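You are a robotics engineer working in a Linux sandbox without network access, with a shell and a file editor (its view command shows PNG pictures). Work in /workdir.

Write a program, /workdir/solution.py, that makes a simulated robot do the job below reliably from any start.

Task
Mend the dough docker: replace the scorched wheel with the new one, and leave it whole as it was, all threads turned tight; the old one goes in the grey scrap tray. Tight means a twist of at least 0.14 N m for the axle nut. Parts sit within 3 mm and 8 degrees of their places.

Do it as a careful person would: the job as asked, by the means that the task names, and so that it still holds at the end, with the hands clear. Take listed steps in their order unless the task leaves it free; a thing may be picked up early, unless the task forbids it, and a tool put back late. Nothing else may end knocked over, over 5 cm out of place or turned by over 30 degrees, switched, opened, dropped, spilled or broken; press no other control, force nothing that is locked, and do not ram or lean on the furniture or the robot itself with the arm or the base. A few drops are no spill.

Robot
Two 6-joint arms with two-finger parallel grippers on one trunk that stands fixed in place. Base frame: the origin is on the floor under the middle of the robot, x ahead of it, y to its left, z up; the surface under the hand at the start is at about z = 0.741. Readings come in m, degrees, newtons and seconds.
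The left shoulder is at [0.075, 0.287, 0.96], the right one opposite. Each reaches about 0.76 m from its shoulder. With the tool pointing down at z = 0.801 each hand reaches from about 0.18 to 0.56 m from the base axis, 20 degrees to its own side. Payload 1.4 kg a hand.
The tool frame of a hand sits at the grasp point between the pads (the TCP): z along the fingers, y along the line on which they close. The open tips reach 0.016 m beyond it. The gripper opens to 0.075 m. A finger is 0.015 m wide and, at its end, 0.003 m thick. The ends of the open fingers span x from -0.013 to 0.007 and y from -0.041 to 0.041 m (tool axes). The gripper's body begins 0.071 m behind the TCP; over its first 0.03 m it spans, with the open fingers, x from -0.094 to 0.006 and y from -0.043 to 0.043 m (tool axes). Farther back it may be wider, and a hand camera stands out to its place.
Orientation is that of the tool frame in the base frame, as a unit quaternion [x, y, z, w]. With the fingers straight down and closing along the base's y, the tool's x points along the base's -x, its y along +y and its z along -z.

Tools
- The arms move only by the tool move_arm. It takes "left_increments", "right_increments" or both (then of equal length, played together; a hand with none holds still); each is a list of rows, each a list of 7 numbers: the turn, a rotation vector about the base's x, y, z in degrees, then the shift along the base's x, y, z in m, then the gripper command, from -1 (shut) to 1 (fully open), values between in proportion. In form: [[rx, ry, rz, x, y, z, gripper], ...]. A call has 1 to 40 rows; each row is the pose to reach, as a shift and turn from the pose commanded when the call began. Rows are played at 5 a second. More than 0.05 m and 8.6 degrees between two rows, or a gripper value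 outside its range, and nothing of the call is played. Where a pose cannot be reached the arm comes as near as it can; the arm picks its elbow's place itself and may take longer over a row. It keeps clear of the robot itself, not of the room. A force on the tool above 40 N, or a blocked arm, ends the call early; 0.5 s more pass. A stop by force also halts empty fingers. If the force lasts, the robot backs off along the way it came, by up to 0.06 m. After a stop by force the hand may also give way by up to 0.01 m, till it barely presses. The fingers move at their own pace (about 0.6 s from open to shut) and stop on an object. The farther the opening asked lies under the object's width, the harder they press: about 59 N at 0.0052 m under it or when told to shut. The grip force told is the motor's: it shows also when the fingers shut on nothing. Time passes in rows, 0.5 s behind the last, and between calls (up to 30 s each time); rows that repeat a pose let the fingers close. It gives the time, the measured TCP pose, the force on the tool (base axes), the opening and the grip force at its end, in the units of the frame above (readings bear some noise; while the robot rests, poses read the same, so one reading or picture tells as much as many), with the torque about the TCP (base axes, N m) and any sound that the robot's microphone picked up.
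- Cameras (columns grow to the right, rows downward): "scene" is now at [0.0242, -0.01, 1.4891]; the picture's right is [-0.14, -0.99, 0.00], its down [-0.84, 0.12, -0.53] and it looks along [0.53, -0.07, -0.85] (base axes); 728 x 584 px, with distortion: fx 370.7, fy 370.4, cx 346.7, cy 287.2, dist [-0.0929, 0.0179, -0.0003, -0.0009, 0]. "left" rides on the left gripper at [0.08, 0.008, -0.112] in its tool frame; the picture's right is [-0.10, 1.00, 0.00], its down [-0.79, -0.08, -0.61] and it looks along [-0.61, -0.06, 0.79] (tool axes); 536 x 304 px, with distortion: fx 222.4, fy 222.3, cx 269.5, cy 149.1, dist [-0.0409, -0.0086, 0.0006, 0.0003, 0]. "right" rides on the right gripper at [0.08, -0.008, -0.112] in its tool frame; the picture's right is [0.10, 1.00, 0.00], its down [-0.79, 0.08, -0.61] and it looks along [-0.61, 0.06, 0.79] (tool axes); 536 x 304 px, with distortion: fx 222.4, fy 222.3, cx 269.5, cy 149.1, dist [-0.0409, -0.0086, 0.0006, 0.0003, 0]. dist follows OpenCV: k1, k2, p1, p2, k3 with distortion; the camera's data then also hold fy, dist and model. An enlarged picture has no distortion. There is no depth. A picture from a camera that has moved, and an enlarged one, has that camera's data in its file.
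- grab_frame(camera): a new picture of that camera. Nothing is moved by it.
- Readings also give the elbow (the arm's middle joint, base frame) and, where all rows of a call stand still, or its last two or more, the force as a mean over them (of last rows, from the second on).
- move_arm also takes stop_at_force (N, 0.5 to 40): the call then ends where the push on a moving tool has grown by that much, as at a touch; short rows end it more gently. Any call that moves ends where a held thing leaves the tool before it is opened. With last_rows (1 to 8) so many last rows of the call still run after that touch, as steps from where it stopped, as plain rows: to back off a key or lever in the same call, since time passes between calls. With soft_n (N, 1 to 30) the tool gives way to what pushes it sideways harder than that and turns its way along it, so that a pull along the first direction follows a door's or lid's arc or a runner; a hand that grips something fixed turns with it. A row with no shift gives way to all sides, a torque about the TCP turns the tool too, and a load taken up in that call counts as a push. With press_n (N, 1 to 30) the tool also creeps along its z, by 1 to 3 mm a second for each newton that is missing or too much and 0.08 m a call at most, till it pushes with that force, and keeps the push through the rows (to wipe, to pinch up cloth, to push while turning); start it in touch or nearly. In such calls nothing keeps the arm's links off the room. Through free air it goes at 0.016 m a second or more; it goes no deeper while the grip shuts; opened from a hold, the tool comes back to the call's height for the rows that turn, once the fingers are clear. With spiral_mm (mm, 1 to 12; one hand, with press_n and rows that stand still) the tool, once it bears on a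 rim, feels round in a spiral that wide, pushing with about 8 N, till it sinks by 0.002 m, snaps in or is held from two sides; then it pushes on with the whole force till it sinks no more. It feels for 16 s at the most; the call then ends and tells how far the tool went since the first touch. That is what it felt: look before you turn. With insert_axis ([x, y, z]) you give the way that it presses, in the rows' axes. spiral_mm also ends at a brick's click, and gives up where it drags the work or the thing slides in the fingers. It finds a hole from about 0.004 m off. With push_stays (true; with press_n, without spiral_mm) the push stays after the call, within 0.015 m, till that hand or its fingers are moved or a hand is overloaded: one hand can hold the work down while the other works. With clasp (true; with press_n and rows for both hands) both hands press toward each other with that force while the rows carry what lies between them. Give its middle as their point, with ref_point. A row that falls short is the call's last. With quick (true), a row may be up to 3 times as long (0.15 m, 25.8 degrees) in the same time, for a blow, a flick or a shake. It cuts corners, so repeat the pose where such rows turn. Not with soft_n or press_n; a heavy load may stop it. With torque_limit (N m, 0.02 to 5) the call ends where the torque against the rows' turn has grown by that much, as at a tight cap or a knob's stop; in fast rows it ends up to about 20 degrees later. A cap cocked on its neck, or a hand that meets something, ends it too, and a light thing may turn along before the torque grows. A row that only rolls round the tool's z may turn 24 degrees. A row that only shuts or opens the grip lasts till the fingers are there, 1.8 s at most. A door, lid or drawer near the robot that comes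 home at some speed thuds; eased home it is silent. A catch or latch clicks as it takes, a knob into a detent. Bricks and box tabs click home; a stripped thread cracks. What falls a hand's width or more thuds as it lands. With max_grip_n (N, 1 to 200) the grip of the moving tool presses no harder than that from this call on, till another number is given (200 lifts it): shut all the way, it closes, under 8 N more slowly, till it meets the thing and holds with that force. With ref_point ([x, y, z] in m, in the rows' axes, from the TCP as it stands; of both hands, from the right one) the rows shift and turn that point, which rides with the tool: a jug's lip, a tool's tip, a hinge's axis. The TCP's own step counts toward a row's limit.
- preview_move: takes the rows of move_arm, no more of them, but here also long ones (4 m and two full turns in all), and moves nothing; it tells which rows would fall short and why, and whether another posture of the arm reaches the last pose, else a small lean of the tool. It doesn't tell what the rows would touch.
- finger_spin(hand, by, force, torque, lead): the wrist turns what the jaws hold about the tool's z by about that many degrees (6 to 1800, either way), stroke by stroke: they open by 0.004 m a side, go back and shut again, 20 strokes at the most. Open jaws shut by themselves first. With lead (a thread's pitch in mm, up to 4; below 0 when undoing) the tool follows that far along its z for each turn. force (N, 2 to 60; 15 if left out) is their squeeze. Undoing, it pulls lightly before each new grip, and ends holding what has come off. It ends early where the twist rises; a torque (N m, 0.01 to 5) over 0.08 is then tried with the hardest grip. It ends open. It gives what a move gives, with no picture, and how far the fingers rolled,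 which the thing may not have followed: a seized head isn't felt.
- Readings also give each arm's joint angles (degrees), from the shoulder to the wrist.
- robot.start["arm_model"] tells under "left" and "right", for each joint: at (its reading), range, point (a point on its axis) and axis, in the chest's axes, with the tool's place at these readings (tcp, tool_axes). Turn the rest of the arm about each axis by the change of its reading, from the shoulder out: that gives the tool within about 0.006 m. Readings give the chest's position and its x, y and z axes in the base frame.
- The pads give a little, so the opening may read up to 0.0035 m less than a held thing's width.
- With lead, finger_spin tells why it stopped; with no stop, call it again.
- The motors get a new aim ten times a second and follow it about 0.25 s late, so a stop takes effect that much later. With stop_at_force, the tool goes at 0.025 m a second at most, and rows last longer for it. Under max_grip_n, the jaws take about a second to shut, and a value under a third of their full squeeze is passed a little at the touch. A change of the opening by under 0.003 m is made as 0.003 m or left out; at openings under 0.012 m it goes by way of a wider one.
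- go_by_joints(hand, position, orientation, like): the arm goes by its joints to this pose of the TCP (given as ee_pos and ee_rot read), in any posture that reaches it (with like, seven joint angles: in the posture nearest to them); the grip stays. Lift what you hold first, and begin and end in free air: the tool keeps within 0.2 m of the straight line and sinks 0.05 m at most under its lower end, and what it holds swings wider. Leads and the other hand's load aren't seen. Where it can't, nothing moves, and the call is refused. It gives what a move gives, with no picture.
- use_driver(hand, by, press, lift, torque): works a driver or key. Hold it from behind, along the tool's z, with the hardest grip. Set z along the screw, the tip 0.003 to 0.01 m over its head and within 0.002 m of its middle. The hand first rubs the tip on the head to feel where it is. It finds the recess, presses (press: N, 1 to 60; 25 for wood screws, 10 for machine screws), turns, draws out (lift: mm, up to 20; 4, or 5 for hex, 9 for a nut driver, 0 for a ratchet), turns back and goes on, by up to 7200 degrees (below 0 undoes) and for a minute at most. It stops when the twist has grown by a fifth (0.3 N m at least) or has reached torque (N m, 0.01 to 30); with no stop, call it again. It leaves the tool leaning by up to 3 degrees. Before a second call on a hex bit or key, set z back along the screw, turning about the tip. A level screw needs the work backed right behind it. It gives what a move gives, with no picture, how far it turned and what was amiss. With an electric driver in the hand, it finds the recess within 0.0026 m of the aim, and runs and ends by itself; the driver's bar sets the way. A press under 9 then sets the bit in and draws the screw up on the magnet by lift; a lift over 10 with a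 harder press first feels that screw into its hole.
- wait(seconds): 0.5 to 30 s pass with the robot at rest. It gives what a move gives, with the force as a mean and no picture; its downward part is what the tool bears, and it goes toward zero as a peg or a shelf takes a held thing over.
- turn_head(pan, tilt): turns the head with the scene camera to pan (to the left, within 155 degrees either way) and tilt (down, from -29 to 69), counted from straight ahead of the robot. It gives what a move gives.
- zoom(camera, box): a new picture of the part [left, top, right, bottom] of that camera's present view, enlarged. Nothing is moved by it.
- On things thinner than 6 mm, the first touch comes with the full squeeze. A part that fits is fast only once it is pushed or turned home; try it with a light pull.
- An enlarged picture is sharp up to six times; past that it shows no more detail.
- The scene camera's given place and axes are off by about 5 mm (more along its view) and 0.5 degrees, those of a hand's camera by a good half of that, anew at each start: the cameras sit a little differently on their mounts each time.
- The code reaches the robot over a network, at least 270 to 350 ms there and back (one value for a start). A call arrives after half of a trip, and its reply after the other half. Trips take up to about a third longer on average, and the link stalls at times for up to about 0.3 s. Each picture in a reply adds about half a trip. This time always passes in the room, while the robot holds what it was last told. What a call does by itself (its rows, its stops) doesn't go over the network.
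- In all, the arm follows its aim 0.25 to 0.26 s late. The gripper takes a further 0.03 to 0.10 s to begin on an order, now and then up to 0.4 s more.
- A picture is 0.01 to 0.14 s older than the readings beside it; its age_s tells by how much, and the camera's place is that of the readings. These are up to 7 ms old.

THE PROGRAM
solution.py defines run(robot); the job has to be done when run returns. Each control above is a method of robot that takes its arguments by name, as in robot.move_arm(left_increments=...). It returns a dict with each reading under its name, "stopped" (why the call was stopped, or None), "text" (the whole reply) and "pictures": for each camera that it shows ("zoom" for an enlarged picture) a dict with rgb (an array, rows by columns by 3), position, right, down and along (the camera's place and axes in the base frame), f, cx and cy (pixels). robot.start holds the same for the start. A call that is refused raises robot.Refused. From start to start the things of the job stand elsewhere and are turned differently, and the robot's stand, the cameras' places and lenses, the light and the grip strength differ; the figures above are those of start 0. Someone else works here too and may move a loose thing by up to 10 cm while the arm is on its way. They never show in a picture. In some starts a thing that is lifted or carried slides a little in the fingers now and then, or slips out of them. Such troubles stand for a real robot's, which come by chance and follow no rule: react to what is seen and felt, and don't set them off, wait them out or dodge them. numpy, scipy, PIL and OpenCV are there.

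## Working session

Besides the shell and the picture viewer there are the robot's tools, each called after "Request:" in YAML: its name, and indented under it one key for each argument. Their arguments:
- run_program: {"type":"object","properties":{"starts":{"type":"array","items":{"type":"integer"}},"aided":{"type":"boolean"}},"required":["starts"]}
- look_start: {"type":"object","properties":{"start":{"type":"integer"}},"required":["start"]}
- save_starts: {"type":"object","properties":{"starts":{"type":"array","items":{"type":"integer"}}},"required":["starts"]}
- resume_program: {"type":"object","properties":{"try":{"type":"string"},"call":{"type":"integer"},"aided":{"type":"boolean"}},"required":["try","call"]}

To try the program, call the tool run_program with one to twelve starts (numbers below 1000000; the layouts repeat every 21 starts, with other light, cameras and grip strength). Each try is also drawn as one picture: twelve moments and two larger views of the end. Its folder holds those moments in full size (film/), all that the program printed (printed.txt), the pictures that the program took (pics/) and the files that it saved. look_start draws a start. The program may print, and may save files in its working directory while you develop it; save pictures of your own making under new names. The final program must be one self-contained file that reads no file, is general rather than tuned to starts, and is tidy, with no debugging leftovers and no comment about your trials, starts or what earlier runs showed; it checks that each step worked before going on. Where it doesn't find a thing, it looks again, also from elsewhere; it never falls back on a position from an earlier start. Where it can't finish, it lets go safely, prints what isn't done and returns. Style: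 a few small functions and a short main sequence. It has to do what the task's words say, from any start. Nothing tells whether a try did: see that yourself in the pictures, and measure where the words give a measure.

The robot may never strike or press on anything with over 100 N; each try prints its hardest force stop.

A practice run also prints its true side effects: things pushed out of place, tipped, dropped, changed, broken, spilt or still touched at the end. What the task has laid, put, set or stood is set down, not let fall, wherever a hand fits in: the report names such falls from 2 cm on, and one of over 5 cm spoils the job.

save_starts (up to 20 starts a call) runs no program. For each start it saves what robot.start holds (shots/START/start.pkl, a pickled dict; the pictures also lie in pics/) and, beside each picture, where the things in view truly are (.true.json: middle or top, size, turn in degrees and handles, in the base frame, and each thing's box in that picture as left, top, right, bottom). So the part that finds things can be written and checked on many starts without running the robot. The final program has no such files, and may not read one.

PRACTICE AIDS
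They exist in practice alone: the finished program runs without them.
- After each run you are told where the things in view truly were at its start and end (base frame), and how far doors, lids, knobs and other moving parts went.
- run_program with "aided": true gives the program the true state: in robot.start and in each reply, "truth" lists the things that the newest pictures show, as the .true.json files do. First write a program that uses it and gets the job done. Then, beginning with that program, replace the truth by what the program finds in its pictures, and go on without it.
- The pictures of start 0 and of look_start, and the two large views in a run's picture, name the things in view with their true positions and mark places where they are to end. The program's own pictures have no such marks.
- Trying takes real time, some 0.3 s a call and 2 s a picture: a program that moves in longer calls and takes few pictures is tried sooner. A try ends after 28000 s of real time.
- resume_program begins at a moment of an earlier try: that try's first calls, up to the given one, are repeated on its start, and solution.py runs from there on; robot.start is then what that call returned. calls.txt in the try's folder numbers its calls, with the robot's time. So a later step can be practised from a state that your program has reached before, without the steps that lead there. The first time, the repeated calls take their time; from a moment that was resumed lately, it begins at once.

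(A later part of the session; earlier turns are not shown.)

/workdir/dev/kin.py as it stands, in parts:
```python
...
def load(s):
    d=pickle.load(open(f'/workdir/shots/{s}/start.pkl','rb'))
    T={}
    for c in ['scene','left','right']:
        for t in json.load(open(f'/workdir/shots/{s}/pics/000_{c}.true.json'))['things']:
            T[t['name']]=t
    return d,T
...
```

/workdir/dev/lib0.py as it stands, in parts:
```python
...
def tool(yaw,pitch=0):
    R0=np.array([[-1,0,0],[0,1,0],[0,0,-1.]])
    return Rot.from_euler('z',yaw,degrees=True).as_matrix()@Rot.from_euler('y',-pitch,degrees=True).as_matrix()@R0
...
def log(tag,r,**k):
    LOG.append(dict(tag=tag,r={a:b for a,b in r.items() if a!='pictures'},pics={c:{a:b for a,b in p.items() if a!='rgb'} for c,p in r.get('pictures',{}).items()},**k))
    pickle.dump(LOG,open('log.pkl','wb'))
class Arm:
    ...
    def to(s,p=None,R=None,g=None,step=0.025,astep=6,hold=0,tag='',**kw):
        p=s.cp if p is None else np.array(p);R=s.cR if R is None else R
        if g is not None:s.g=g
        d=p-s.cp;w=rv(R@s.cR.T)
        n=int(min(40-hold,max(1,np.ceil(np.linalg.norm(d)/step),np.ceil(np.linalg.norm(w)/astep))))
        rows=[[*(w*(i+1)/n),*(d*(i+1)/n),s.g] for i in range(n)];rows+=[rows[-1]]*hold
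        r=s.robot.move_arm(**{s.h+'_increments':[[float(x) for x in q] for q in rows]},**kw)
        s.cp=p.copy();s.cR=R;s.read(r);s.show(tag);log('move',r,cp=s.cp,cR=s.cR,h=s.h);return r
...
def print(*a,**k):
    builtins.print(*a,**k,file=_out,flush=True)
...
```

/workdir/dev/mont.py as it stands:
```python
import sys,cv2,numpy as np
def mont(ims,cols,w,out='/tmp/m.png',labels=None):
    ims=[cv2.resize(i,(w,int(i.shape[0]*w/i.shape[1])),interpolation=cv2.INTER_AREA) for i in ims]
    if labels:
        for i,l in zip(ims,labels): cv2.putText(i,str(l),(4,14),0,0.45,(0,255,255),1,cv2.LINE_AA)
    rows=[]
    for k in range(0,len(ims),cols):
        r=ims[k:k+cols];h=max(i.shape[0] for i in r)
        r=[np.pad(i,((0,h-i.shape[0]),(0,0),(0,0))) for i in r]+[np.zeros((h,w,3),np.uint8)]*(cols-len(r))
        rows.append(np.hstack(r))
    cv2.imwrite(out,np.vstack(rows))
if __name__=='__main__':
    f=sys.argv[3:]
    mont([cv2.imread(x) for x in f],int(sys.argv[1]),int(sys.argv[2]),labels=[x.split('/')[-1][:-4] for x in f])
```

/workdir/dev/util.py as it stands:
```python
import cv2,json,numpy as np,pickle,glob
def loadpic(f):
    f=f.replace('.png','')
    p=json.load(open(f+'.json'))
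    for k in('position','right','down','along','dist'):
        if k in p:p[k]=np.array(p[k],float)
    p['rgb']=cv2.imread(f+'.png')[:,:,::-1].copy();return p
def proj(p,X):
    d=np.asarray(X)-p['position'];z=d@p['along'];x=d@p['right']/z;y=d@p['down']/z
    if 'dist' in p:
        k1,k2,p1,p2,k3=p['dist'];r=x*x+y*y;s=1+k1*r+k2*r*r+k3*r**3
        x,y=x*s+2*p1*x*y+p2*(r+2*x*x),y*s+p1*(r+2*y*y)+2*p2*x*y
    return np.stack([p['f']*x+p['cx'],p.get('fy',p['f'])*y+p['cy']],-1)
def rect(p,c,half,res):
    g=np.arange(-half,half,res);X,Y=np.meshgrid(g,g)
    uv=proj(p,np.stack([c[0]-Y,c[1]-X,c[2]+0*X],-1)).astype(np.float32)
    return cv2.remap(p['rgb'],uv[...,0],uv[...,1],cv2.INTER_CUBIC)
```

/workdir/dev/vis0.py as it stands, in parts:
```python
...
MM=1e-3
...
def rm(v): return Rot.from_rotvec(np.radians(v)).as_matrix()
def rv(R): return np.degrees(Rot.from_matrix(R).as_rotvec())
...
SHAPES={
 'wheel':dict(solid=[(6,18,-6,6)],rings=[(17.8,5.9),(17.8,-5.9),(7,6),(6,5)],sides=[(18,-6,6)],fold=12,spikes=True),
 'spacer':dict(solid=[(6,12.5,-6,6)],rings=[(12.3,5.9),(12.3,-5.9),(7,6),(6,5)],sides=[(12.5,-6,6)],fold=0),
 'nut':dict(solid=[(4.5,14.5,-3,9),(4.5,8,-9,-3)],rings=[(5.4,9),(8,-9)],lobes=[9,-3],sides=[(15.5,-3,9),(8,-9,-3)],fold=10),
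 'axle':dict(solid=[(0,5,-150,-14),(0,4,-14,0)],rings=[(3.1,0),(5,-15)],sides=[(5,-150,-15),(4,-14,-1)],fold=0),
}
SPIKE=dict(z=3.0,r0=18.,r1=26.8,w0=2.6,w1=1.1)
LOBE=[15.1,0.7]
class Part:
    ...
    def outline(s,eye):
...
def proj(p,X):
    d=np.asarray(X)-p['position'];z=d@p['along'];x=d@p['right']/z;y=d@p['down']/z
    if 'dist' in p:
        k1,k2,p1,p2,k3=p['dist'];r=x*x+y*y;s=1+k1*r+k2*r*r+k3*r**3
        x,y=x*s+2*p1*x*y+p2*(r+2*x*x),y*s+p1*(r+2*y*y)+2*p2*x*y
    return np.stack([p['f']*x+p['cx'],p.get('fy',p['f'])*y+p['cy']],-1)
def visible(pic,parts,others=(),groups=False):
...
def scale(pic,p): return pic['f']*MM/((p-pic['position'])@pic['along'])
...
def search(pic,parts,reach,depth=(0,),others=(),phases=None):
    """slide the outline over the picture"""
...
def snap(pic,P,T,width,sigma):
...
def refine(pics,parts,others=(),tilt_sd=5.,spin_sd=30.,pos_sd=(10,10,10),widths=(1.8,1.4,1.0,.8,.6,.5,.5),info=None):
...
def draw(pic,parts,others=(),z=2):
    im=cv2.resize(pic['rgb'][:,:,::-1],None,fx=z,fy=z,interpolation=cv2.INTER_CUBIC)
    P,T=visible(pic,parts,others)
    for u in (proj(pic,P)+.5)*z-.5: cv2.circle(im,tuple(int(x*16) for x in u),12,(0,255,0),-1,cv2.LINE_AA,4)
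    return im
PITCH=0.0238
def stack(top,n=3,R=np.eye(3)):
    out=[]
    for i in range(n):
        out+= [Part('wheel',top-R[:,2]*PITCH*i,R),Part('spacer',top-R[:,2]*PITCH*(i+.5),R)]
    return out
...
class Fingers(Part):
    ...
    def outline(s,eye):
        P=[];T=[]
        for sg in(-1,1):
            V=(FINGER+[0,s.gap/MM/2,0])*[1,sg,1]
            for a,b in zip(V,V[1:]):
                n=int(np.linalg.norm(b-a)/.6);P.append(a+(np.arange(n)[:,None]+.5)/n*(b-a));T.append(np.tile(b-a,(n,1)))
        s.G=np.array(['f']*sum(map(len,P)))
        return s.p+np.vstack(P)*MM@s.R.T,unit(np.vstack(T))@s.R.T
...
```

```bash
cd /workdir/runs/007_start1; head -32 out.txt | sed 's/  */ /g' | cut -c1-420; cd pics; python3 /workdir/dev/mont.py 4 400 $(ls *zoom.png | head -n 20)
```

```text
files True /workdir/runs/007_start1
 l t=361.3 p [0.5038 0.0259 0.9477] cmd-p mm [ 0.2 0.1 -1.7] rot [ 0.1 0.1 -0.1] F [-5.8 3.2 -1.7] M [-0.02 -0.05 0. ] w 0.0714 0.1 
 l t=363.7 p [0.4852 0.0381 0.9415] cmd-p mm [-0.3 -0.3 3.5] rot [-0.2 -0.5 0.3] F [ 1.7 -1. -0.2] M [ 0. 0.03 -0.04] w 0.0714 0.2 
0.38023439049720764 0.4745945945945946 [0.5066 0.0176 0.8931]
== nut
 l t=365.8 p [0.4993 0.0222 0.9589] cmd-p mm [-0.9 -0.6 -2.2] rot [0.2 0.1 0.3] F [-5.1 4.8 -2.4] M [-0.06 -0.03 -0.01] w 0.0555 0.0 
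 l t=368.1 p [0.4997 0.0223 0.9291] cmd-p mm [-0.2 -0.9 -1.1] rot [0. 0.1 0.1] F [ 0.3 -0.8 -0.2] M [-0.03 0.04 0. ] w 0.0485 0.1 
grip l t=370.6 p [0.4996 0.0229 0.9284] cmd-p mm [-0.1 -1.5 -0.4] rot [0. 0.1 0.1] F [-0.5 -0.3 0.6] M [-0.03 0. -0.01] w 0.0312 20.1 
[('spiked w', [0.504, 0.026, 0.864], -103.0, 0), ('spiked w', [0.504, 0.026, 0.888], -105.0, 0), ('axle nut', [0.504, 0.026, 0.913], 57.0, 0), ('scorched', [0.504, 0.026, 0.84], -103.0, 0), ('docker f', [0.484, -0.062, 0.833], -103.0, 0)]
lift l t=373.4 p [0.4983 0.0223 0.9534] cmd-p mm [ 0.1 -0.7 3.3] rot [-0.1 -0.1 0.2] F [-1. 0.7 -1.4] M [ 0.02 -0.01 -0.03] w 0.0312 19.9 
[('spiked w', [0.504, 0.026, 0.864], -103.0, 0), ('spiked w', [0.504, 0.026, 0.888], -105.0, 0), ('axle nut', [0.503, 0.027, 0.938], 57.0, 0), ('scorched', [0.504, 0.026, 0.84], -103.0, 0), ('docker f', [0.484, -0.062, 0.833], -103.0, 0)]
 l t=377.9 p [0.296 0.2021 0.9385] cmd-p mm [-2.6 0.6 0.1] rot [-0.3 -0.1 0.1] F [ 1.8 -1.7 1.1] M [-0.01 -0.06 0.02] w 0.0312 20.0 
 l t=379.9 p [0.2962 0.2029 0.8151] cmd-p mm [ -2.8 -0.2 -31.5] rot [-0. 0. -0.1] F [ 0. -0.3 0.5] M [0. 0.02 0.03] w 0.0312 19.8 
 ["left hand out of reach, approached as far as the arm can: row 6 (row 6: the arm would meet the robot's body; short by 0.008 m and 0.0 degrees)"]
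down l t=381.0 p [0.2946 0.2036 0.8136] cmd-p mm [ -1.2 -0.9 -38. ] rot [-0.1 -0.3 -0.2] F [ 1.7 -2. -0.4] M [-0.01 -0.01 0.01] w 0.0312 19.7 
 ["left hand out of reach, approached as far as the arm can: row 1 (row 1: the arm would meet the robot's body; short by 0.003 m and 0.0 degrees)"]
down l t=382.2 p [0.2944 0.2032 0.8136] cmd-p mm [ -1. -0.5 -44. ] rot [-0.1 -0.3 -0.1] F [-0.3 0.5 -0.6] M [0.03 0. 0.01] w 0.0312 19.5 
 ["left hand out of reach, approached as far as the arm can: row 2 (row 2: the arm would meet the robot's body; short by 0.006 m and 0.0 degrees)"]
down l t=383.2 p [0.2944 0.2032 0.8136] cmd-p mm [ -1. -0.5 -50. ] rot [-0.1 -0.3 -0.1] F [ 0.9 -0.6 0.6] M [0.02 0.04 0.07] w 0.0312 19.7 
 ["left hand out of reach, approached as far as the arm can: row 1 (row 1: the arm would meet the robot's body; short by 0.003 m and 0.0 degrees)"]
down l t=384.4 p [0.2944 0.2032 0.8136] cmd-p mm [ -1. -0.5 -56. ] rot [-0.1 -0.3 -0.1] F [-0.1 -0.3 0.4] M [-0.01 0.01 0.02] w 0.0312 19.7 
 ["left hand out of reach, approached as far as the arm can: row 2 (row 2: the arm would meet the robot's body; short by 0.005 m and 0.0 degrees)"]
down l t=385.5 p [0.2944 0.2032 0.8136] cmd-p mm [ -1. -0.5 -62. ] rot [-0.1 -0.3 -0.1] F [ 0.1 -0.1 0.4] M [0.01 0.02 0. ] w 0.0312 19.5 
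 ["left hand out of reach, approached as far as the arm can: row 1 (row 1: the arm would meet the robot's body; short by 0.003 m and 0.0 degrees)"]
[('spiked w', [0.504, 0.026, 0.864], -103.0, 0), ('spacer', [0.504, 0.026, 0.876], -107.0, 0), ('spiked w', [0.504, 0.026, 0.888], -105.0, 0), ('axle nut', [0.299, 0.206, 0.8], 66.0, 0), ('scorched', [0.504, 0.026, 0.84], -103.0, 0), ('docker f', [0.484, -0.062, 0.833], -103.0, 0)]
open l t=387.2 p [0.2942 0.2029 0.813 ] cmd-p mm [ -0.8 -0.2 -61.4] rot [-0.1 -0.3 0. ] F [-0.3 -0.4 0.8] M [ 0. 0. -0.03] w 0.049 0.0 
 l t=388.4 p [0.2938 0.2029 0.8518] cmd-p mm [ -0.4 -0.2 -60.2] rot [-0.2 -0.6 0. ] F [ 1. 0.2 -1.5] M [ 0.04 -0.04 -0.01] w 0.049 0.0 
[('spiked w', [0.504, 0.026, 0.864], -103.0, 0), ('spiked w', [0.504, 0.026, 0.888], -105.0, 0), ('axle nut', [0.299, 0.217, 0.752], 67.0, 0), ('scorched', [0.504, 0.026, 0.84], -103.0, 0), ('docker f', [0.484, -0.062, 0.833], -103.0, 0)]
 l t=391.2 p [0.2949 0.2017 1.0003] cmd-p mm [ -1.5 1. -58.7] rot [-0. -0.3 0.2] F [ 0.8 0.1 -0.9] M [-0.08 -0.03 -0.05] w 0.049 0.2 
== wheel
 l t=394.2 p [0.5011 0.0201 1.0194] cmd-p mm [ -2.9 1.2 -61.7] rot [0.3 0.3 0.1] F [-4.9 3.7 -2.9] M [-0.06 -0.04 0.01] w 0.0671 0.1 
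 l t=397.2 p [0.5019 0.0203 0.9572] cmd-p mm [ -1.6 0.6 -56.5] rot [-0.3 -0.7 -0. ] F [ 2.6 -2.2 0.6] M [-0.01 0.07 0.02] w 0.0671 0.1 
```

View /tmp/m.png

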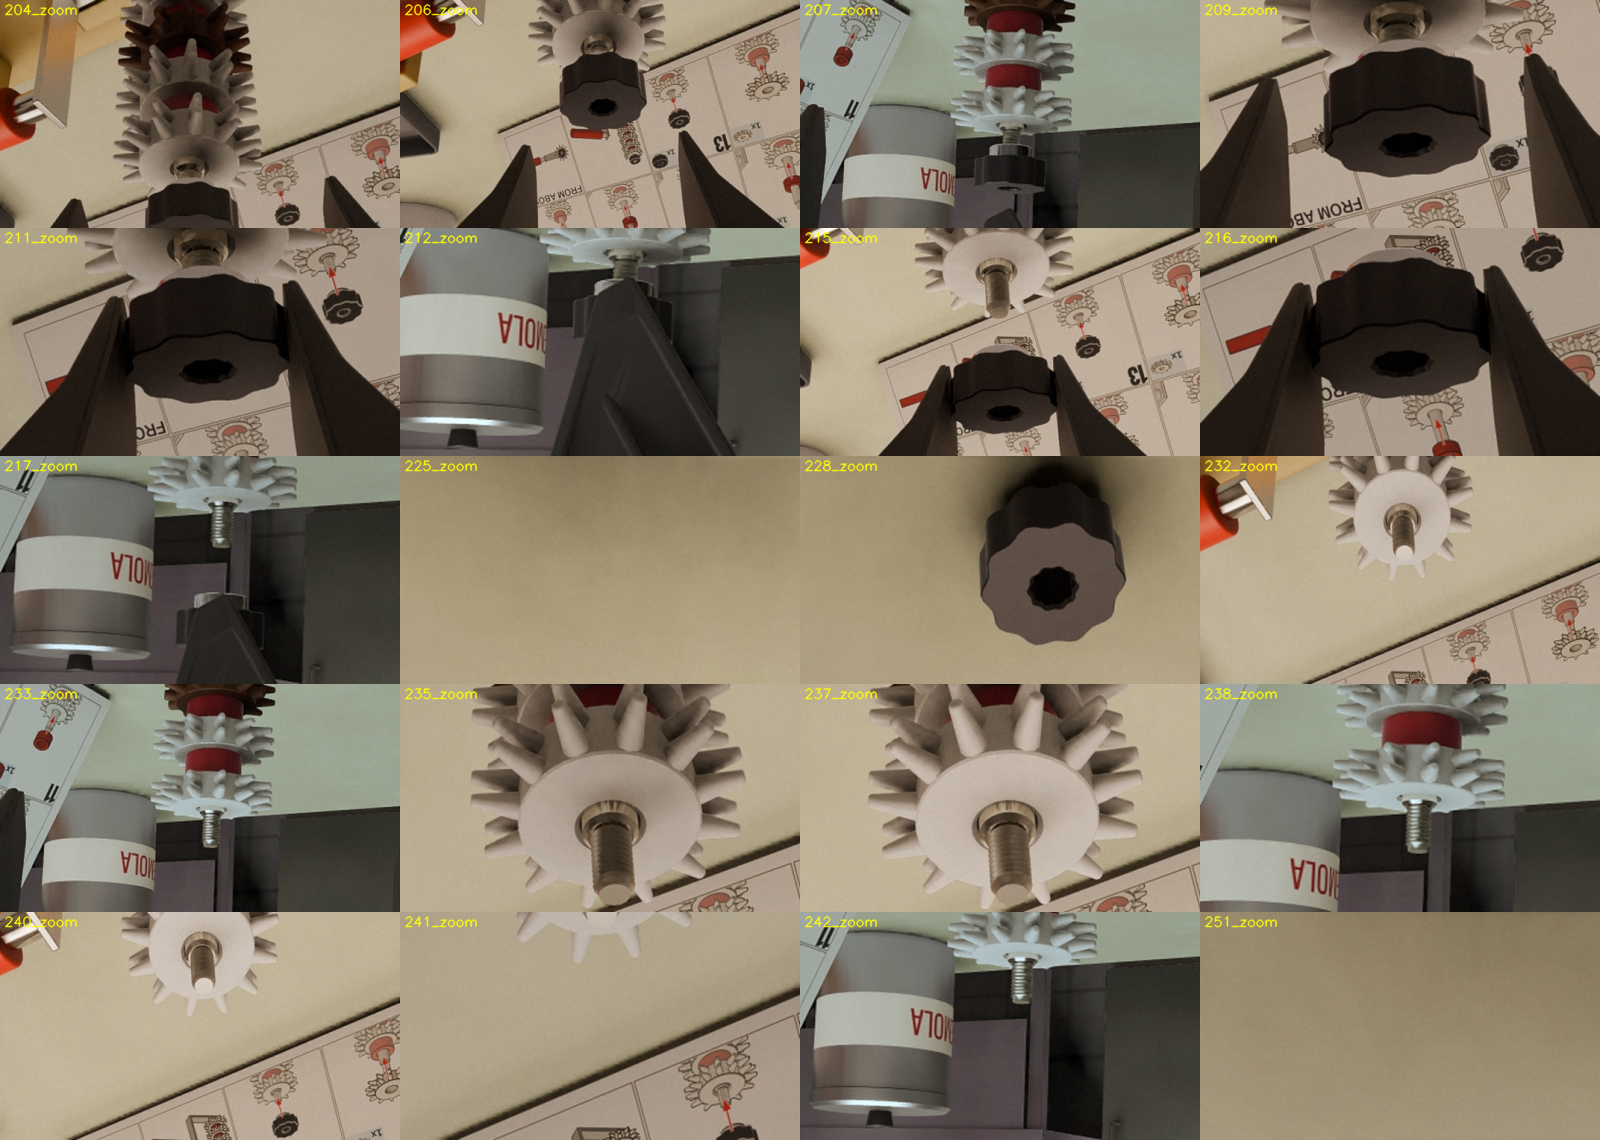

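```bash
cd /workdir/dev; df -h /workdir | tail -1; sed -i 's/spots=\[\[.30,.20\].*/spots=[[.43,.19],[.42,.27],[.50,.25],[.42,.35],[.50,.34],[.40,.43]]/' e4.py
cat >> e4.py <<'E'
    out=[]
    def pv(p,R):
        r=robot.preview_move(left_increments=[[*map(float,rv(R@L.cR.T)),*map(float,p-L.cp),1.]]);return r
    L.to([.42,.3,.95],tool(0,30))
    for pitch,hd,y in[(30,0,.3),(30,0,.1),(30,0,.45),(15,0,.3),(0,0,.3),(30,-45,.3),(30,-45,.1),(0,-80,.3),(15,-70,.3)]:
        row=''
        for x in np.arange(.20,.37,.02):
            r=pv(np.array([x,y,.757]),tool(hd,pitch));out.append((pitch,hd,y,x,r['text']))
    pickle.dump(out,open('pv.pkl','wb'));print(r)
E
cat vis0.py lib0.py e3c.py res1.py e4.py > ../solution.py
```

```text
/dev/vda        252G  1.5G   80G   2% /
```

Request:
resume_program:
  try: "runs/006_start1"
  call: 163
  aided: true

```text
start 1: the program ran to its end; ended at 600 s after 237 calls; force stops 0; side effects: none; picture: runs/008_start1/film.png
truly, at the start (base frame, m): spiked wheel middle [0.504, 0.026, 0.769], turned -103.0 degrees; spiked wheel middle [0.504, 0.026, 0.792], turned -103.0 degrees; spiked wheel middle [0.504, 0.026, 0.816], turned -103.0 degrees; new wheel middle [0.402, 0.107, 0.749], turned -163.0 degrees; spiked wheel middle [0.504, 0.026, 0.864], turned -103.0 degrees; spiked wheel middle [0.504, 0.026, 0.888], turned -103.0 degrees; axle nut middle [0.504, 0.026, 0.906], turned -103.0 degrees; scorched wheel middle [0.504, 0.026, 0.84], turned -103.0 degrees; grey scrap tray top [0.538, -0.324, 0.747], turned -119.0 degrees; docker frame middle [0.484, -0.063, 0.833], turned -103.0 degrees
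truly, at the end (base frame, m): spiked wheel middle [0.504, 0.026, 0.769], turned -103.0 degrees; spacer middle [0.504, 0.026, 0.781], turned -103.0 degrees; spiked wheel middle [0.504, 0.026, 0.793], turned -103.0 degrees; spacer middle [0.504, 0.026, 0.805], turned -103.0 degrees; spiked wheel middle [0.504, 0.026, 0.817], turned -103.0 degrees; spacer middle [0.504, 0.026, 0.829], turned -103.0 degrees; new wheel middle [0.402, 0.107, 0.749], turned -163.0 degrees; spacer middle [0.503, 0.34, 0.749], turned -70.0 degrees; spiked wheel middle [0.415, 0.348, 0.749], turned -52.0 degrees; spacer middle [0.502, 0.251, 0.749], turned -84.0 degrees; spiked wheel middle [0.414, 0.269, 0.749], turned -80.0 degrees; axle nut middle [0.428, 0.194, 0.752], turned 72.0 degrees; scorched wheel middle [0.397, 0.425, 0.749], turned -51.0 degrees; grey scrap tray top [0.538, -0.324, 0.747], turned -119.0 degrees; docker frame middle [0.484, -0.062, 0.833], turned -103.0 degrees; scrap tray middle [0.538, -0.324, 0.758], turned -119.0 degrees
```

```bash
cd /workdir/runs/008_start1; sed 's/  */ /g; s/ rot \[[^]]*\]//; s/ M \[[^]]*\]//' out.txt | grep -E "^(==|grip|lift|down|open)" | cut -c1-120 | head -56; tail -1 out.txt | cut -c1-700; python3 - <<'E'
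import pickle
o=pickle.load(open('pv.pkl','rb'))
cur=None
for p,h,y,x,t in o:
    if (p,h,y)!=cur: print('\n',p,h,y,end=': ');cur=(p,h,y)
    print('%.2f%s'%(x,'B' if 'body' in t else 'J' if 'joint' in t.split('short')[0] and 'short' in t else '+'),end=' ')
print();print(o[0][-1]);print(o[8][-1])
E
cd pics; ls *zoom.png | wc -l; python3 /workdir/dev/mont.py 5 340 $(ls *zoom.png | sed -n '12,31p;52,65p')
```

```text
== nut
grip l t=370.5 p [0.4992 0.0232 0.9278] cmd-p mm [ 0. -1.2 0.5] F [-0.4 0. -0.1] w 0.0312 19.4 
lift l t=373.4 p [0.4981 0.0226 0.9544] cmd-p mm [ 0.1 -0.3 2.6] F [ 1.6 -0.7 -0.9] w 0.0312 19.9 
down l t=380.7 p [0.4236 0.1924 0.7758] cmd-p mm [-0.4 -0.4 -0.2] F [-0.2 0.6 0.4] w 0.0312 20.1 
down l t=382.0 p [0.4248 0.1916 0.7705] cmd-p mm [-1.6 0.4 -0.9] F [-0.1 -0.7 0. ] w 0.0312 19.7 
down l t=383.2 p [0.4237 0.1921 0.7646] cmd-p mm [-0.5 -0.1 -1. ] F [ 0.9 -0.6 1. ] w 0.0312 19.8 
down l t=384.4 p [0.4236 0.1921 0.7634] cmd-p mm [-0.4 -0.1 -5.8] F [-3.3 0.4 6.3] w 0.0312 20.0 
down l t=385.7 p [0.4236 0.1917 0.7629] cmd-p mm [ -0.4 0.3 -11.3] F [-5.2 0.8 11.5] w 0.0312 20.2 
open l t=387.9 p [0.4238 0.1915 0.7639] cmd-p mm [ -0.6 0.5 -12.3] F [-0.4 0. -0.1] w 0.049 0.0 
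== wheel
grip l t=399.6 p [0.5011 0.0212 0.9015] cmd-p mm [-1.1 0.1 -0.5] F [1.3 0.5 0.5] w 0.0522 19.0 
lift l t=403.4 p [0.4981 0.022 0.9522] cmd-p mm [-0.2 -0. 5.8] F [-2.2 1.8 -1.2] w 0.0522 19.2 
down l t=411.4 p [0.4131 0.2695 0.7714] cmd-p mm [-0.2 1.2 -0.8] F [-2.3 -0.3 1.7] w 0.0522 19.4 
down l t=412.6 p [0.4142 0.2697 0.7654] cmd-p mm [-1.3 1. -0.8] F [-1.5 0.5 -0.7] w 0.0522 19.2 
down l t=413.9 p [0.4145 0.2697 0.7629] cmd-p mm [-1.6 1. -4.3] F [-5.2 -1.2 7.4] w 0.0522 19.1 
down l t=415.1 p [0.4145 0.2697 0.7625] cmd-p mm [-1.6 1. -9.9] F [-6.3 -0.4 11.1] w 0.0522 19.3 
down l t=416.3 p [0.4145 0.2697 0.7619] cmd-p mm [ -1.6 1. -15.3] F [-9.5 -0.6 19. ] w 0.0522 19.4 
open l t=418.5 p [0.4144 0.2687 0.7641] cmd-p mm [ -1.5 2. -17.5] F [-2.4 -0.2 1.1] w 0.0671 0.0 
== spacer
grip l t=431.3 p [0.5032 0.0194 0.8938] cmd-p mm [-2.8 1.8 -2.6] F [ 0.2 0.1 -0.1] w 0.0236 18.1 
lift l t=435.5 p [0.4982 0.0215 0.9546] cmd-p mm [-0.3 0.5 5.4] F [-2.8 2.1 -1.4] w 0.0236 18.6 
down l t=443.2 p [0.4941 0.2507 0.7747] cmd-p mm [-1.3 0.2 -2.1] F [ 0.1 -0.9 0.6] w 0.0236 18.7 
down l t=444.4 p [0.495 0.2505 0.7695] cmd-p mm [-2.2 0.4 -2.9] F [0.8 0. 0.4] w 0.0236 18.6 
down l t=445.6 p [0.495 0.2508 0.7637] cmd-p mm [-2.2 0.1 -3.1] F [ 0.2 -0.9 0.7] w 0.0236 18.4 
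down l t=446.9 p [0.4983 0.2508 0.7632] cmd-p mm [-5.5 0.1 -8.6] F [-0.8 1. 2.9] w 0.0236 18.7 
down l t=448.1 p [0.5021 0.2498 0.7631] cmd-p mm [ -9.3 1.1 -14.5] F [-0.9 0. 5.8] w 0.0236 19.3 
open l t=450.3 p [0.5025 0.2495 0.7644] cmd-p mm [ -9.7 1.4 -15.8] F [-0.1 0.1 -0.3] w 0.0374 0.0 
== wheel
grip l t=463.3 p [0.5018 0.0223 0.8777] cmd-p mm [ 0.1 0.2 -0.4] F [-1.7 1.9 0. ] w 0.053 19.0 
lift l t=468.1 p [0.4984 0.0243 0.9521] cmd-p mm [ 0.6 -0.9 5.9] F [ 0.2 -0.3 -0.7] w 0.053 18.2 
down l t=476.6 p [0.4148 0.3487 0.7722] cmd-p mm [-1.9 0.5 -1.6] F [-0.1 -0.8 0.4] w 0.053 18.4 
down l t=477.9 p [0.4149 0.3486 0.7662] cmd-p mm [-2. 0.6 -1.6] F [ 0.1 -0.1 0.4] w 0.053 18.3 
down l t=479.1 p [0.415 0.3486 0.7633] cmd-p mm [-2.1 0.6 -4.7] F [-2.5 -2.1 7.5] w 0.053 18.9 
down l t=480.3 p [0.4151 0.3493 0.7626] cmd-p mm [ -2.2 -0.1 -10. ] F [-7.4 -2.6 13.6] w 0.053 18.7 
down l t=481.6 p [0.4151 0.3491 0.7619] cmd-p mm [ -2.2 0.1 -15.3] F [-9.8 -2.7 19. ] w 0.053 18.2 
open l t=484.1 p [0.4144 0.3472 0.7644] cmd-p mm [ -1.5 2. -17.8] F [-0.2 -0.4 0. ] w 0.0671 0.1 
== spacer
grip l t=497.8 p [0.5029 0.0205 0.8707] cmd-p mm [-1.6 0.4 -3.3] F [-0.8 -0.1 0.5] w 0.0236 18.1 
lift l t=502.8 p [0.498 0.0233 0.9551] cmd-p mm [-0.1 -1.3 4.9] F [-3.3 2.1 -2.3] w 0.0236 18.9 
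down l t=511.3 p [0.4938 0.3394 0.7758] cmd-p mm [-1. 0.1 -3.2] F [0.5 0.3 1.2] w 0.0236 19.1 
down l t=512.5 p [0.4945 0.34 0.7703] cmd-p mm [-1.7 -0.5 -3.7] F [-0.5 0. 0.4] w 0.0236 18.7 
down l t=513.7 p [0.4943 0.3402 0.7639] cmd-p mm [-1.5 -0.7 -3.3] F [-0.7 -0.4 1.4] w 0.0236 18.4 
down l t=515.0 p [0.4976 0.3407 0.7636] cmd-p mm [-4.8 -1.2 -9. ] F [-1.6 0.3 5.1] w 0.0236 19.0 
down l t=516.3 p [0.5013 0.3401 0.7635] cmd-p mm [ -8.5 -0.6 -14.9] F [-2.3 0.7 4.9] w 0.0236 19.1 
open l t=518.2 p [0.5018 0.3406 0.7646] cmd-p mm [ -9. -1.1 -16. ] F [-0.3 -0.1 0.1] w 0.0376 0.1 
== wheel
grip l t=532.0 p [0.5017 0.0215 0.8549] cmd-p mm [ 0.5 -0. -1.4] F [-0.1 -0.7 2.4] w 0.0528 19.1 
lift l t=537.4 p [0.4988 0.0224 0.9546] cmd-p mm [-0.4 0.3 3.4] F [-0.4 0.1 -0.9] w 0.0528 18.8 
down l t=546.5 p [0.3935 0.4279 0.7731] cmd-p mm [-0.2 -0.2 -2.5] F [-0.2 0.3 1. ] w 0.0524 16.6 
down l t=547.8 p [0.3928 0.4282 0.7672] cmd-p mm [ 0.5 -0.5 -2.6] F [0.3 0.6 1.5] w 0.0524 16.3 
down l t=549.0 p [0.393 0.4283 0.7639] cmd-p mm [ 0.3 -0.6 -5.3] F [-2.8 -0.9 5.4] w 0.0524 16.9 
down l t=550.3 p [0.3933 0.4279 0.763 ] cmd-p mm [ -0. -0.2 -10.4] F [-5.3 -3.4 12.8] w 0.0524 16.0 
down l t=551.5 p [0.393 0.4281 0.7621] cmd-p mm [ 0.3 -0.4 -15.5] F [-8.4 -5.1 19.3] w 0.0524 16.4 
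open l t=554.3 p [0.393 0.4247 0.7647] cmd-p mm [ 0.3 3. -18.1] F [-1.8 -1.5 3.9] w 0.0673 0.1 
{'stopped': None, 'text': 'every row is in reach', 'every row is in reach': '', 'truth': [{'name': 'spiked wheel', 'centre': [0.504, 0.026, 0.769], 'size': [0.054, 0.054, 0.012], 'yaw': -103.0, 'tilt': 0, 'foot_top_z': [0.763, 0.775]}, {'name': 'spacer', 'centre': [0.504, 0.026, 0.781], 'size': [0.025, 0.025, 0.012], 'yaw': -103.0, 'tilt': 0, 'foot_top_z': [0.775, 0.787]}, {'name': 'spiked wheel', 'centre': [0.504, 0.026, 0.793], 'size': [0.054, 0.054, 0.012], 'yaw': -103.0, 'tilt': 0, 'foot_top_z': [0.787, 0.799]}, {'name': 'spacer', 'centre': [0.504, 0.026, 0.805], 'size': [0.025, 0.025, 0.012], 'yaw': -103.0, 'tilt': 0, 'foot_top_z': [0.799, 0.811]}, {'name': 'spiked wheel', 'centre': [0.

 30 0 0.3: 0.20B 0.22B 0.24B 0.26B 0.28B 0.30B 0.32+ 0.34+ 0.36+ 
 30 0 0.1: 0.20B 0.22B 0.24B 0.26B 0.28B 0.30B 0.32+ 0.34+ 0.36+ 
 30 0 0.45: 0.20B 0.22B 0.24B 0.26B 0.28B 0.30B 0.32+ 0.34+ 0.36+ 
 15 0 0.3: 0.20B 0.22B 0.24B 0.26B 0.28B 0.30+ 0.32+ 0.34+ 0.36+ 
 0 0 0.3: 0.20B 0.22+ 0.24+ 0.26+ 0.28+ 0.30+ 0.32+ 0.34+ 0.36+ 
 30 -45 0.3: 0.20B 0.22B 0.24B 0.26B 0.28+ 0.30+ 0.32+ 0.34+ 0.36+ 
 30 -45 0.1: 0.20B 0.22B 0.24B 0.26B 0.28+ 0.30+ 0.32+ 0.34+ 0.36+ 
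 0 -80 0.3: 0.20B 0.22B 0.24+ 0.26+ 0.28+ 0.30+ 0.32+ 0.34+ 0.36+ 
 15 -70 0.3: 0.20B 0.22B 0.24+ 0.26+ 0.28+ 0.30+ 0.32+ 0.34+ 0.36+ 
left hand would fall short: row 1 (row 1: the arm would meet the robot's body; short by 0.087 m and 0.0 degrees; no clear posture reaches the last pose from here)
every row is in reach
67
```

View /tmp/m.png

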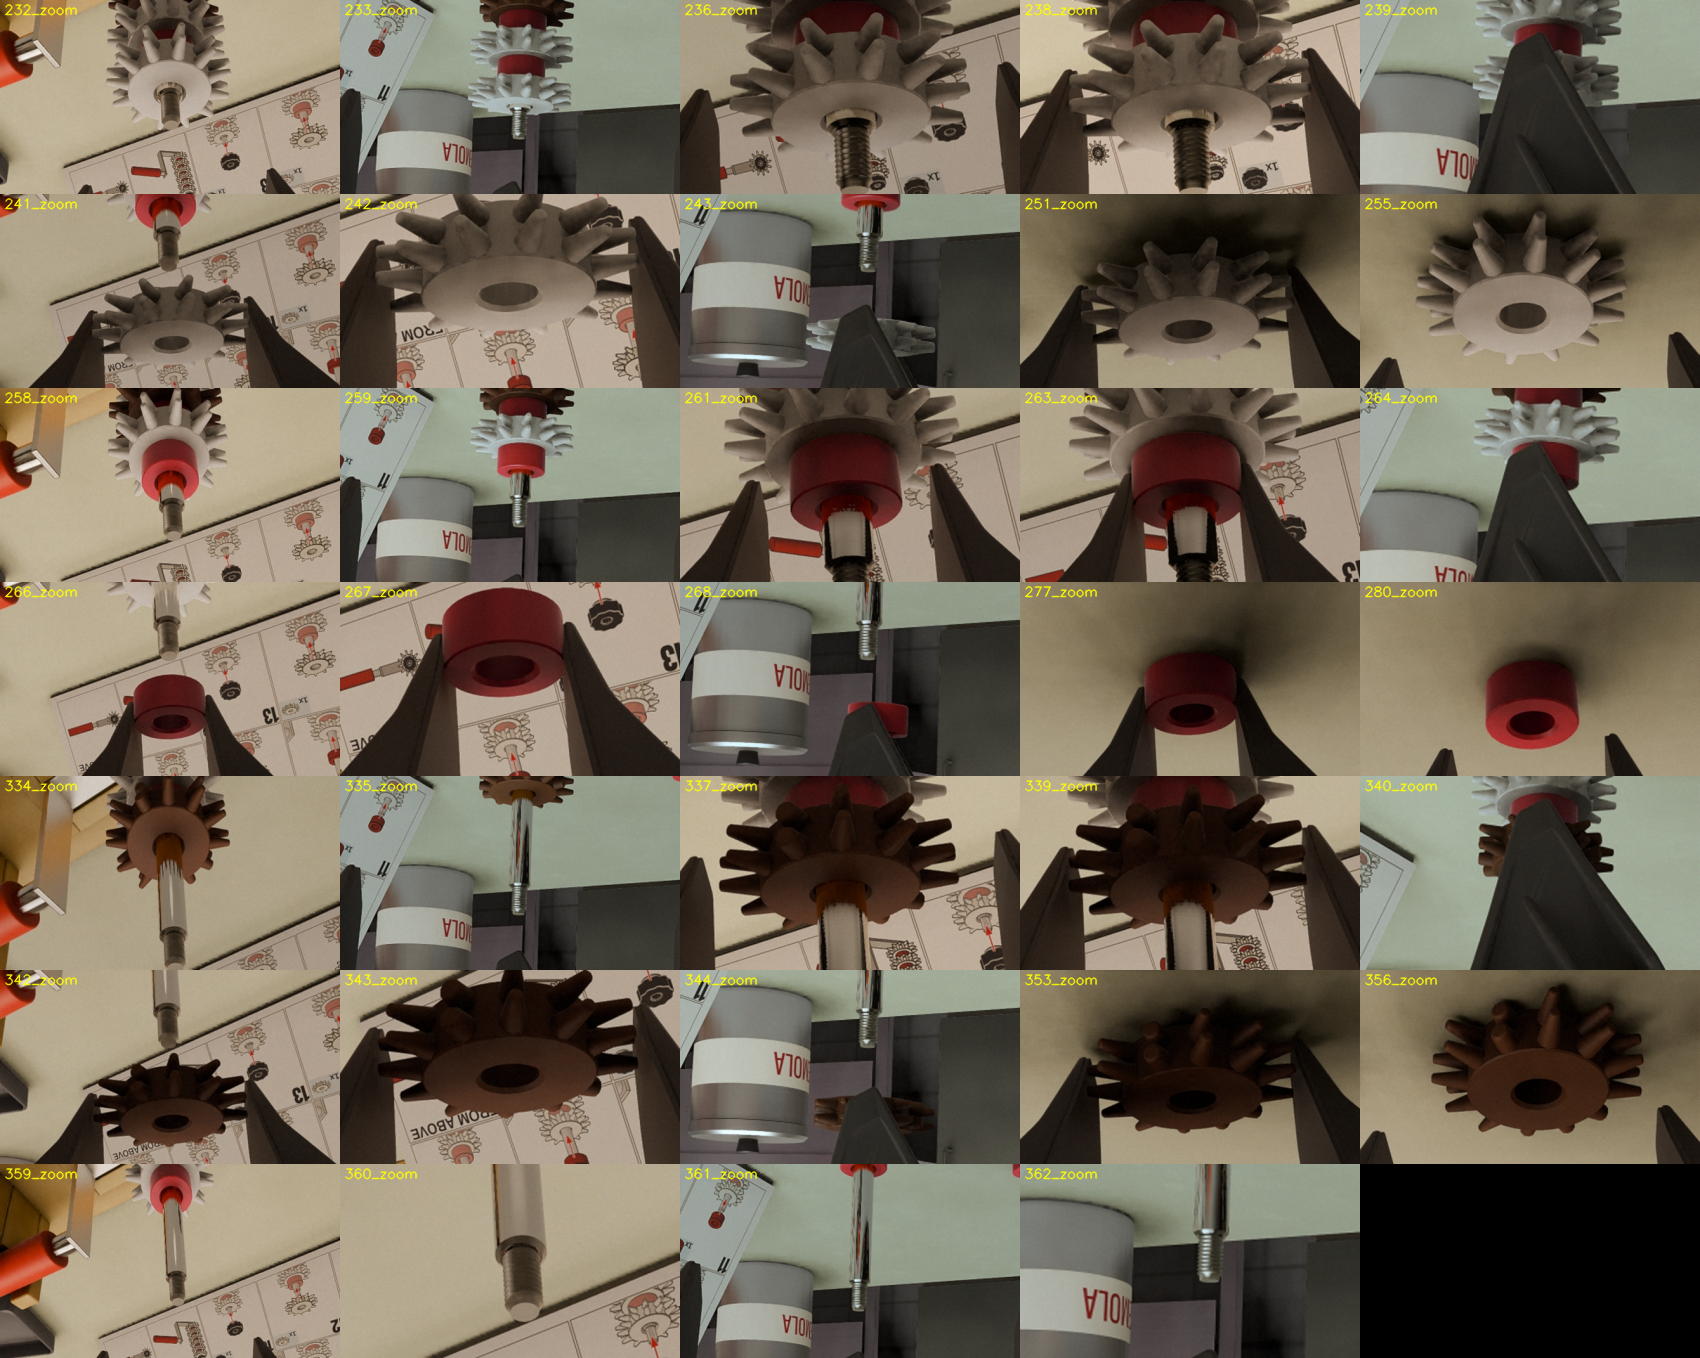

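```bash
cd /workdir/dev; cat > cal.py <<'E'
import vis0
from vis0 import *
from util import loadpic
from mont import mont
import pickle,glob,sys
np.set_printoptions(precision=2,suppress=True,linewidth=200)
TH=dict(wr=17.8,wh=5.9,sz=3.,r1=26.8,w0=2.6,w1=1.1,wc=7.,whole=6.,sr=12.4,sh=5.9,sc=7.,shole=6.,nr=14.9,na=.7,nk=-3.,nh=5.4,nn=8.,nb=-9.,ns=15.4,nutz=17.8,ar=5.5,tr=3.8,tt=3.1,shz=-14.,topz=22.9)
def apply(t):
    SHAPES['wheel'].update(rings=[(t['wr'],t['wh']),(t['wr'],-t['wh']),(t['wc'],t['wh']),(t['whole'],t['wh']-1)],sides=[(t['wr']+.1,-6,6)])
    SPIKE.update(z=t['sz'],r1=t['r1'],w0=t['w0'],w1=t['w1'])
    SHAPES['spacer'].update(solid=[(6,12.4,-6,6)],rings=[(t['sr']-.15,t['sh']),(t['sr']-.15,-t['sh']),(t['sc'],t['sh']),(t['shole'],t['sh']-1)],sides=[(t['sr'],-6,6)])
    LOBE[:]=t['nr'],t['na']
    SHAPES['nut'].update(rings=[(t['nh'],9),(t['nn'],t['nb'])],lobes=[9,t['nk']],sides=[(t['ns'],-3,9),(t['nn'],-9,-3)])
    SHAPES['axle'].update(solid=[(0,5.5,-150,-14),(0,3.8,-14,0)],rings=[(t['tt'],0),(t['ar']-.2,t['shz'])],sides=[(t['ar'],-150,-15),(t['tr'],-13,-1.5)])
def build(t,top,R,n,nut=False,axle=True):
    "n parts taken off; top = middle of the 6th wheel's place"
    a=R[:,2];out=[Part('wheel' if i%2==0 else 'spacer',top-a*PITCH*i/2,R) for i in range(n,n+4)]
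    if nut:out.append(Part('nut',top+a*t['nutz']*MM,R))
    if axle:out.append(Part('axle',top+a*t['topz']*MM,R))
    return out
def pics(run):
    L=[l for l in pickle.load(open(f'../runs/{run}/log.pkl','rb')) if l['tag']=='pic' and 'zoom' in l['pics']]
    return {f.split('/')[-1][:3]:f for f in sorted(glob.glob(f'../runs/{run}/pics/*zoom.png'))}
top=np.array([0.504,0.026,0.888]);R0=rm([0,0,-103])
V=[]
for run,k,n,nut in [('003_start1','009',0,1),('005_start1','018',0,1),('005_start1','020',0,1),('004_start1','020',0,1),('006_start1','012',0,1),
   ('008_start1','232',0,0),('008_start1','233',0,0),('008_start1','236',0,0),('008_start1','258',1,0),('008_start1','259',1,0),('008_start1','261',1,0),('008_start1','359',5,0),('007_start1','235',0,0),('007_start1','238',0,0),('008_start1','334',4,0),('008_start1','335',4,0),('008_start1','241',1,0),('008_start1','243',1,0)]:
    f=f'../runs/{run}/pics/{k}_zoom'
    try:pic=loadpic(f)
    except Exception as e:print('no',f);continue
    apply(TH);ps=build(TH,top,R0,n,nut,not nut);lead=Part('wheel',top,R0)
    s,q=search(pic,ps,.022,np.arange(-12,13,4)*MM,phases=[0]);fit,q=refine(pic,q);fit,q=refine(pic,q)
    R=q[0].R;V.append(dict(pic=pic,n=n,nut=nut,top=q[0].p+R[:,2]*PITCH*n/2,R=R,name=run+k));print(run,k,round(s,2),round(fit,2))
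for k,kind,c in[('255','wheel',[.414,.269,.749]),('280','spacer',[.502,.251,.749]),('228','nut',[.428,.194,.752])]:
    pic=loadpic(f'../runs/008_start1/pics/{k}_zoom');s,q=search(pic,[Part(kind,c)],.02,np.arange(-12,13,4)*MM);fit,q=refine(pic,q);print(k,s,fit)
    V.append(dict(pic=pic,kind=kind,top=q[0].p,R=q[0].R,name=k))
pic=loadpic('../runs/003_start1/pics/010_zoom');s,q=search(pic,[Part('wheel',[.402,.107,.749])],.02);fit,q=refine(pic,q);V.append(dict(pic=pic,kind='wheel',top=q[0].p,R=q[0].R,name='sc'))
def parts(v,t): return [Part(v['kind'],v['top'],v['R'])] if 'kind' in v else build(t,v['top'],v['R'],v['n'],v['nut'],not v['nut'])
def allpts(v,t):
    apply(t);PT=[q.outline(v['pic']['position']) for q in parts(v,t)];return np.vstack([a for a,b in PT])
K=list(TH);TH0=dict(TH)
from scipy.spatial import cKDTree
for it,wd in enumerate([1.2,1,.8,.6,.5,.5]):
    H=np.eye(len(K))/.7**2;b=-H@np.array([TH[k]-TH0[k] for k in K])
    for v in V:
        apply(TH);pic=v['pic'];fit,q=refine(pic,parts(v,TH),widths=(wd,wd));v['fit']=fit
        v['R']=q[0].R;v['top']=q[0].p+(0 if 'kind' in v else v['R'][:,2]*PITCH*v['n']/2)
        ps=parts(v,TH);P,T=visible(pic,ps);A=allpts(v,TH);idx=cKDTree(A).query(P)[1];c=ps[0].p;k=scale(pic,c)
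        uv,n,off,w=snap(pic,P,T,max(2,wd*k),max(.8,k*wd*.3))
        D=[np.tile(e*MM,(len(P),1)) for e in np.eye(3)]+[np.cross(e,P-c)*np.pi/180 for e in v['R'].T]
        for key in K:
            B=allpts(v,{**TH,key:TH[key]+1e-5});D.append((B-A)[idx]/1e-5 if len(B)==len(A) else 0*P)
        J=np.stack([((proj(pic,P+d*.01)-uv)*n).sum(1)*100 for d in D],1);sd=max(.5,.3*wd*k)
        ww=w/(1+(off/sd)**2)/(sd*sd*4);HH=J.T@(J*ww[:,None]);bb=J.T@(ww*off);Hi=np.linalg.inv(HH[:6,:6]+np.eye(6)*.01)
        H+=HH[6:,6:]-HH[6:,:6]@Hi@HH[:6,6:];b+=bb[6:]-HH[6:,:6]@Hi@bb[:6]
    x=np.linalg.solve(H,b)
    for k,d in zip(K,x):TH[k]+=d*1.3
    print(it,np.mean([v['fit'] for v in V]))
print({k:round(float(v),2) for k,v in TH.items()});print(np.sqrt(np.diag(np.linalg.inv(H))))
apply(TH)
for v in V[:-4]:print(v['name'],round(v['fit'],2),(v['top']-top)*1e3,rv(v['R']@R0.T))
mont([draw(v['pic'],parts(v,TH)) for v in V if v['name'][-3:] in('020','261','235','359','228','280')],3,600)
E
python3 cal.py
```

```text
003_start1 009 0.58 0.63
005_start1 018 0.48 0.57
005_start1 020 0.52 0.59
004_start1 020 0.53 0.59
006_start1 012 0.53 0.55
008_start1 232 0.49 0.55
008_start1 233 0.43 0.58
008_start1 236 0.5 0.59
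008_start1 258 0.52 0.65
008_start1 259 0.37 0.45
008_start1 261 0.51 0.7
008_start1 359 0.65 0.65
007_start1 235 0.52 0.59
007_start1 238 0.42 0.55
008_start1 334 0.58 0.62
008_start1 335 0.31 0.59
008_start1 241 0.52 0.56
008_start1 243 0.3 0.65
255 0.5921645164489746 0.7265625
280 0.8845588564872742 0.8765432098765432Traceback (most recent call last):
  File "/workdir/dev/cal.py", line 35, in <module>
    pic=loadpic(f'../runs/008_start1/pics/{k}_zoom');s,q=search(pic,[Part(kind,c)],.02,np.arange(-12,13,4)*MM);fit,q=refine(pic,q);print(k,s,fit)
  File "/workdir/dev/util.py", line 4, in loadpic
    p=json.load(open(f+'.json'))
                ~~~~^^^^^^^^^^^
FileNotFoundError: [Errno 2] No such file or directory: '../runs/008_start1/pics/228_zoom.json'
```

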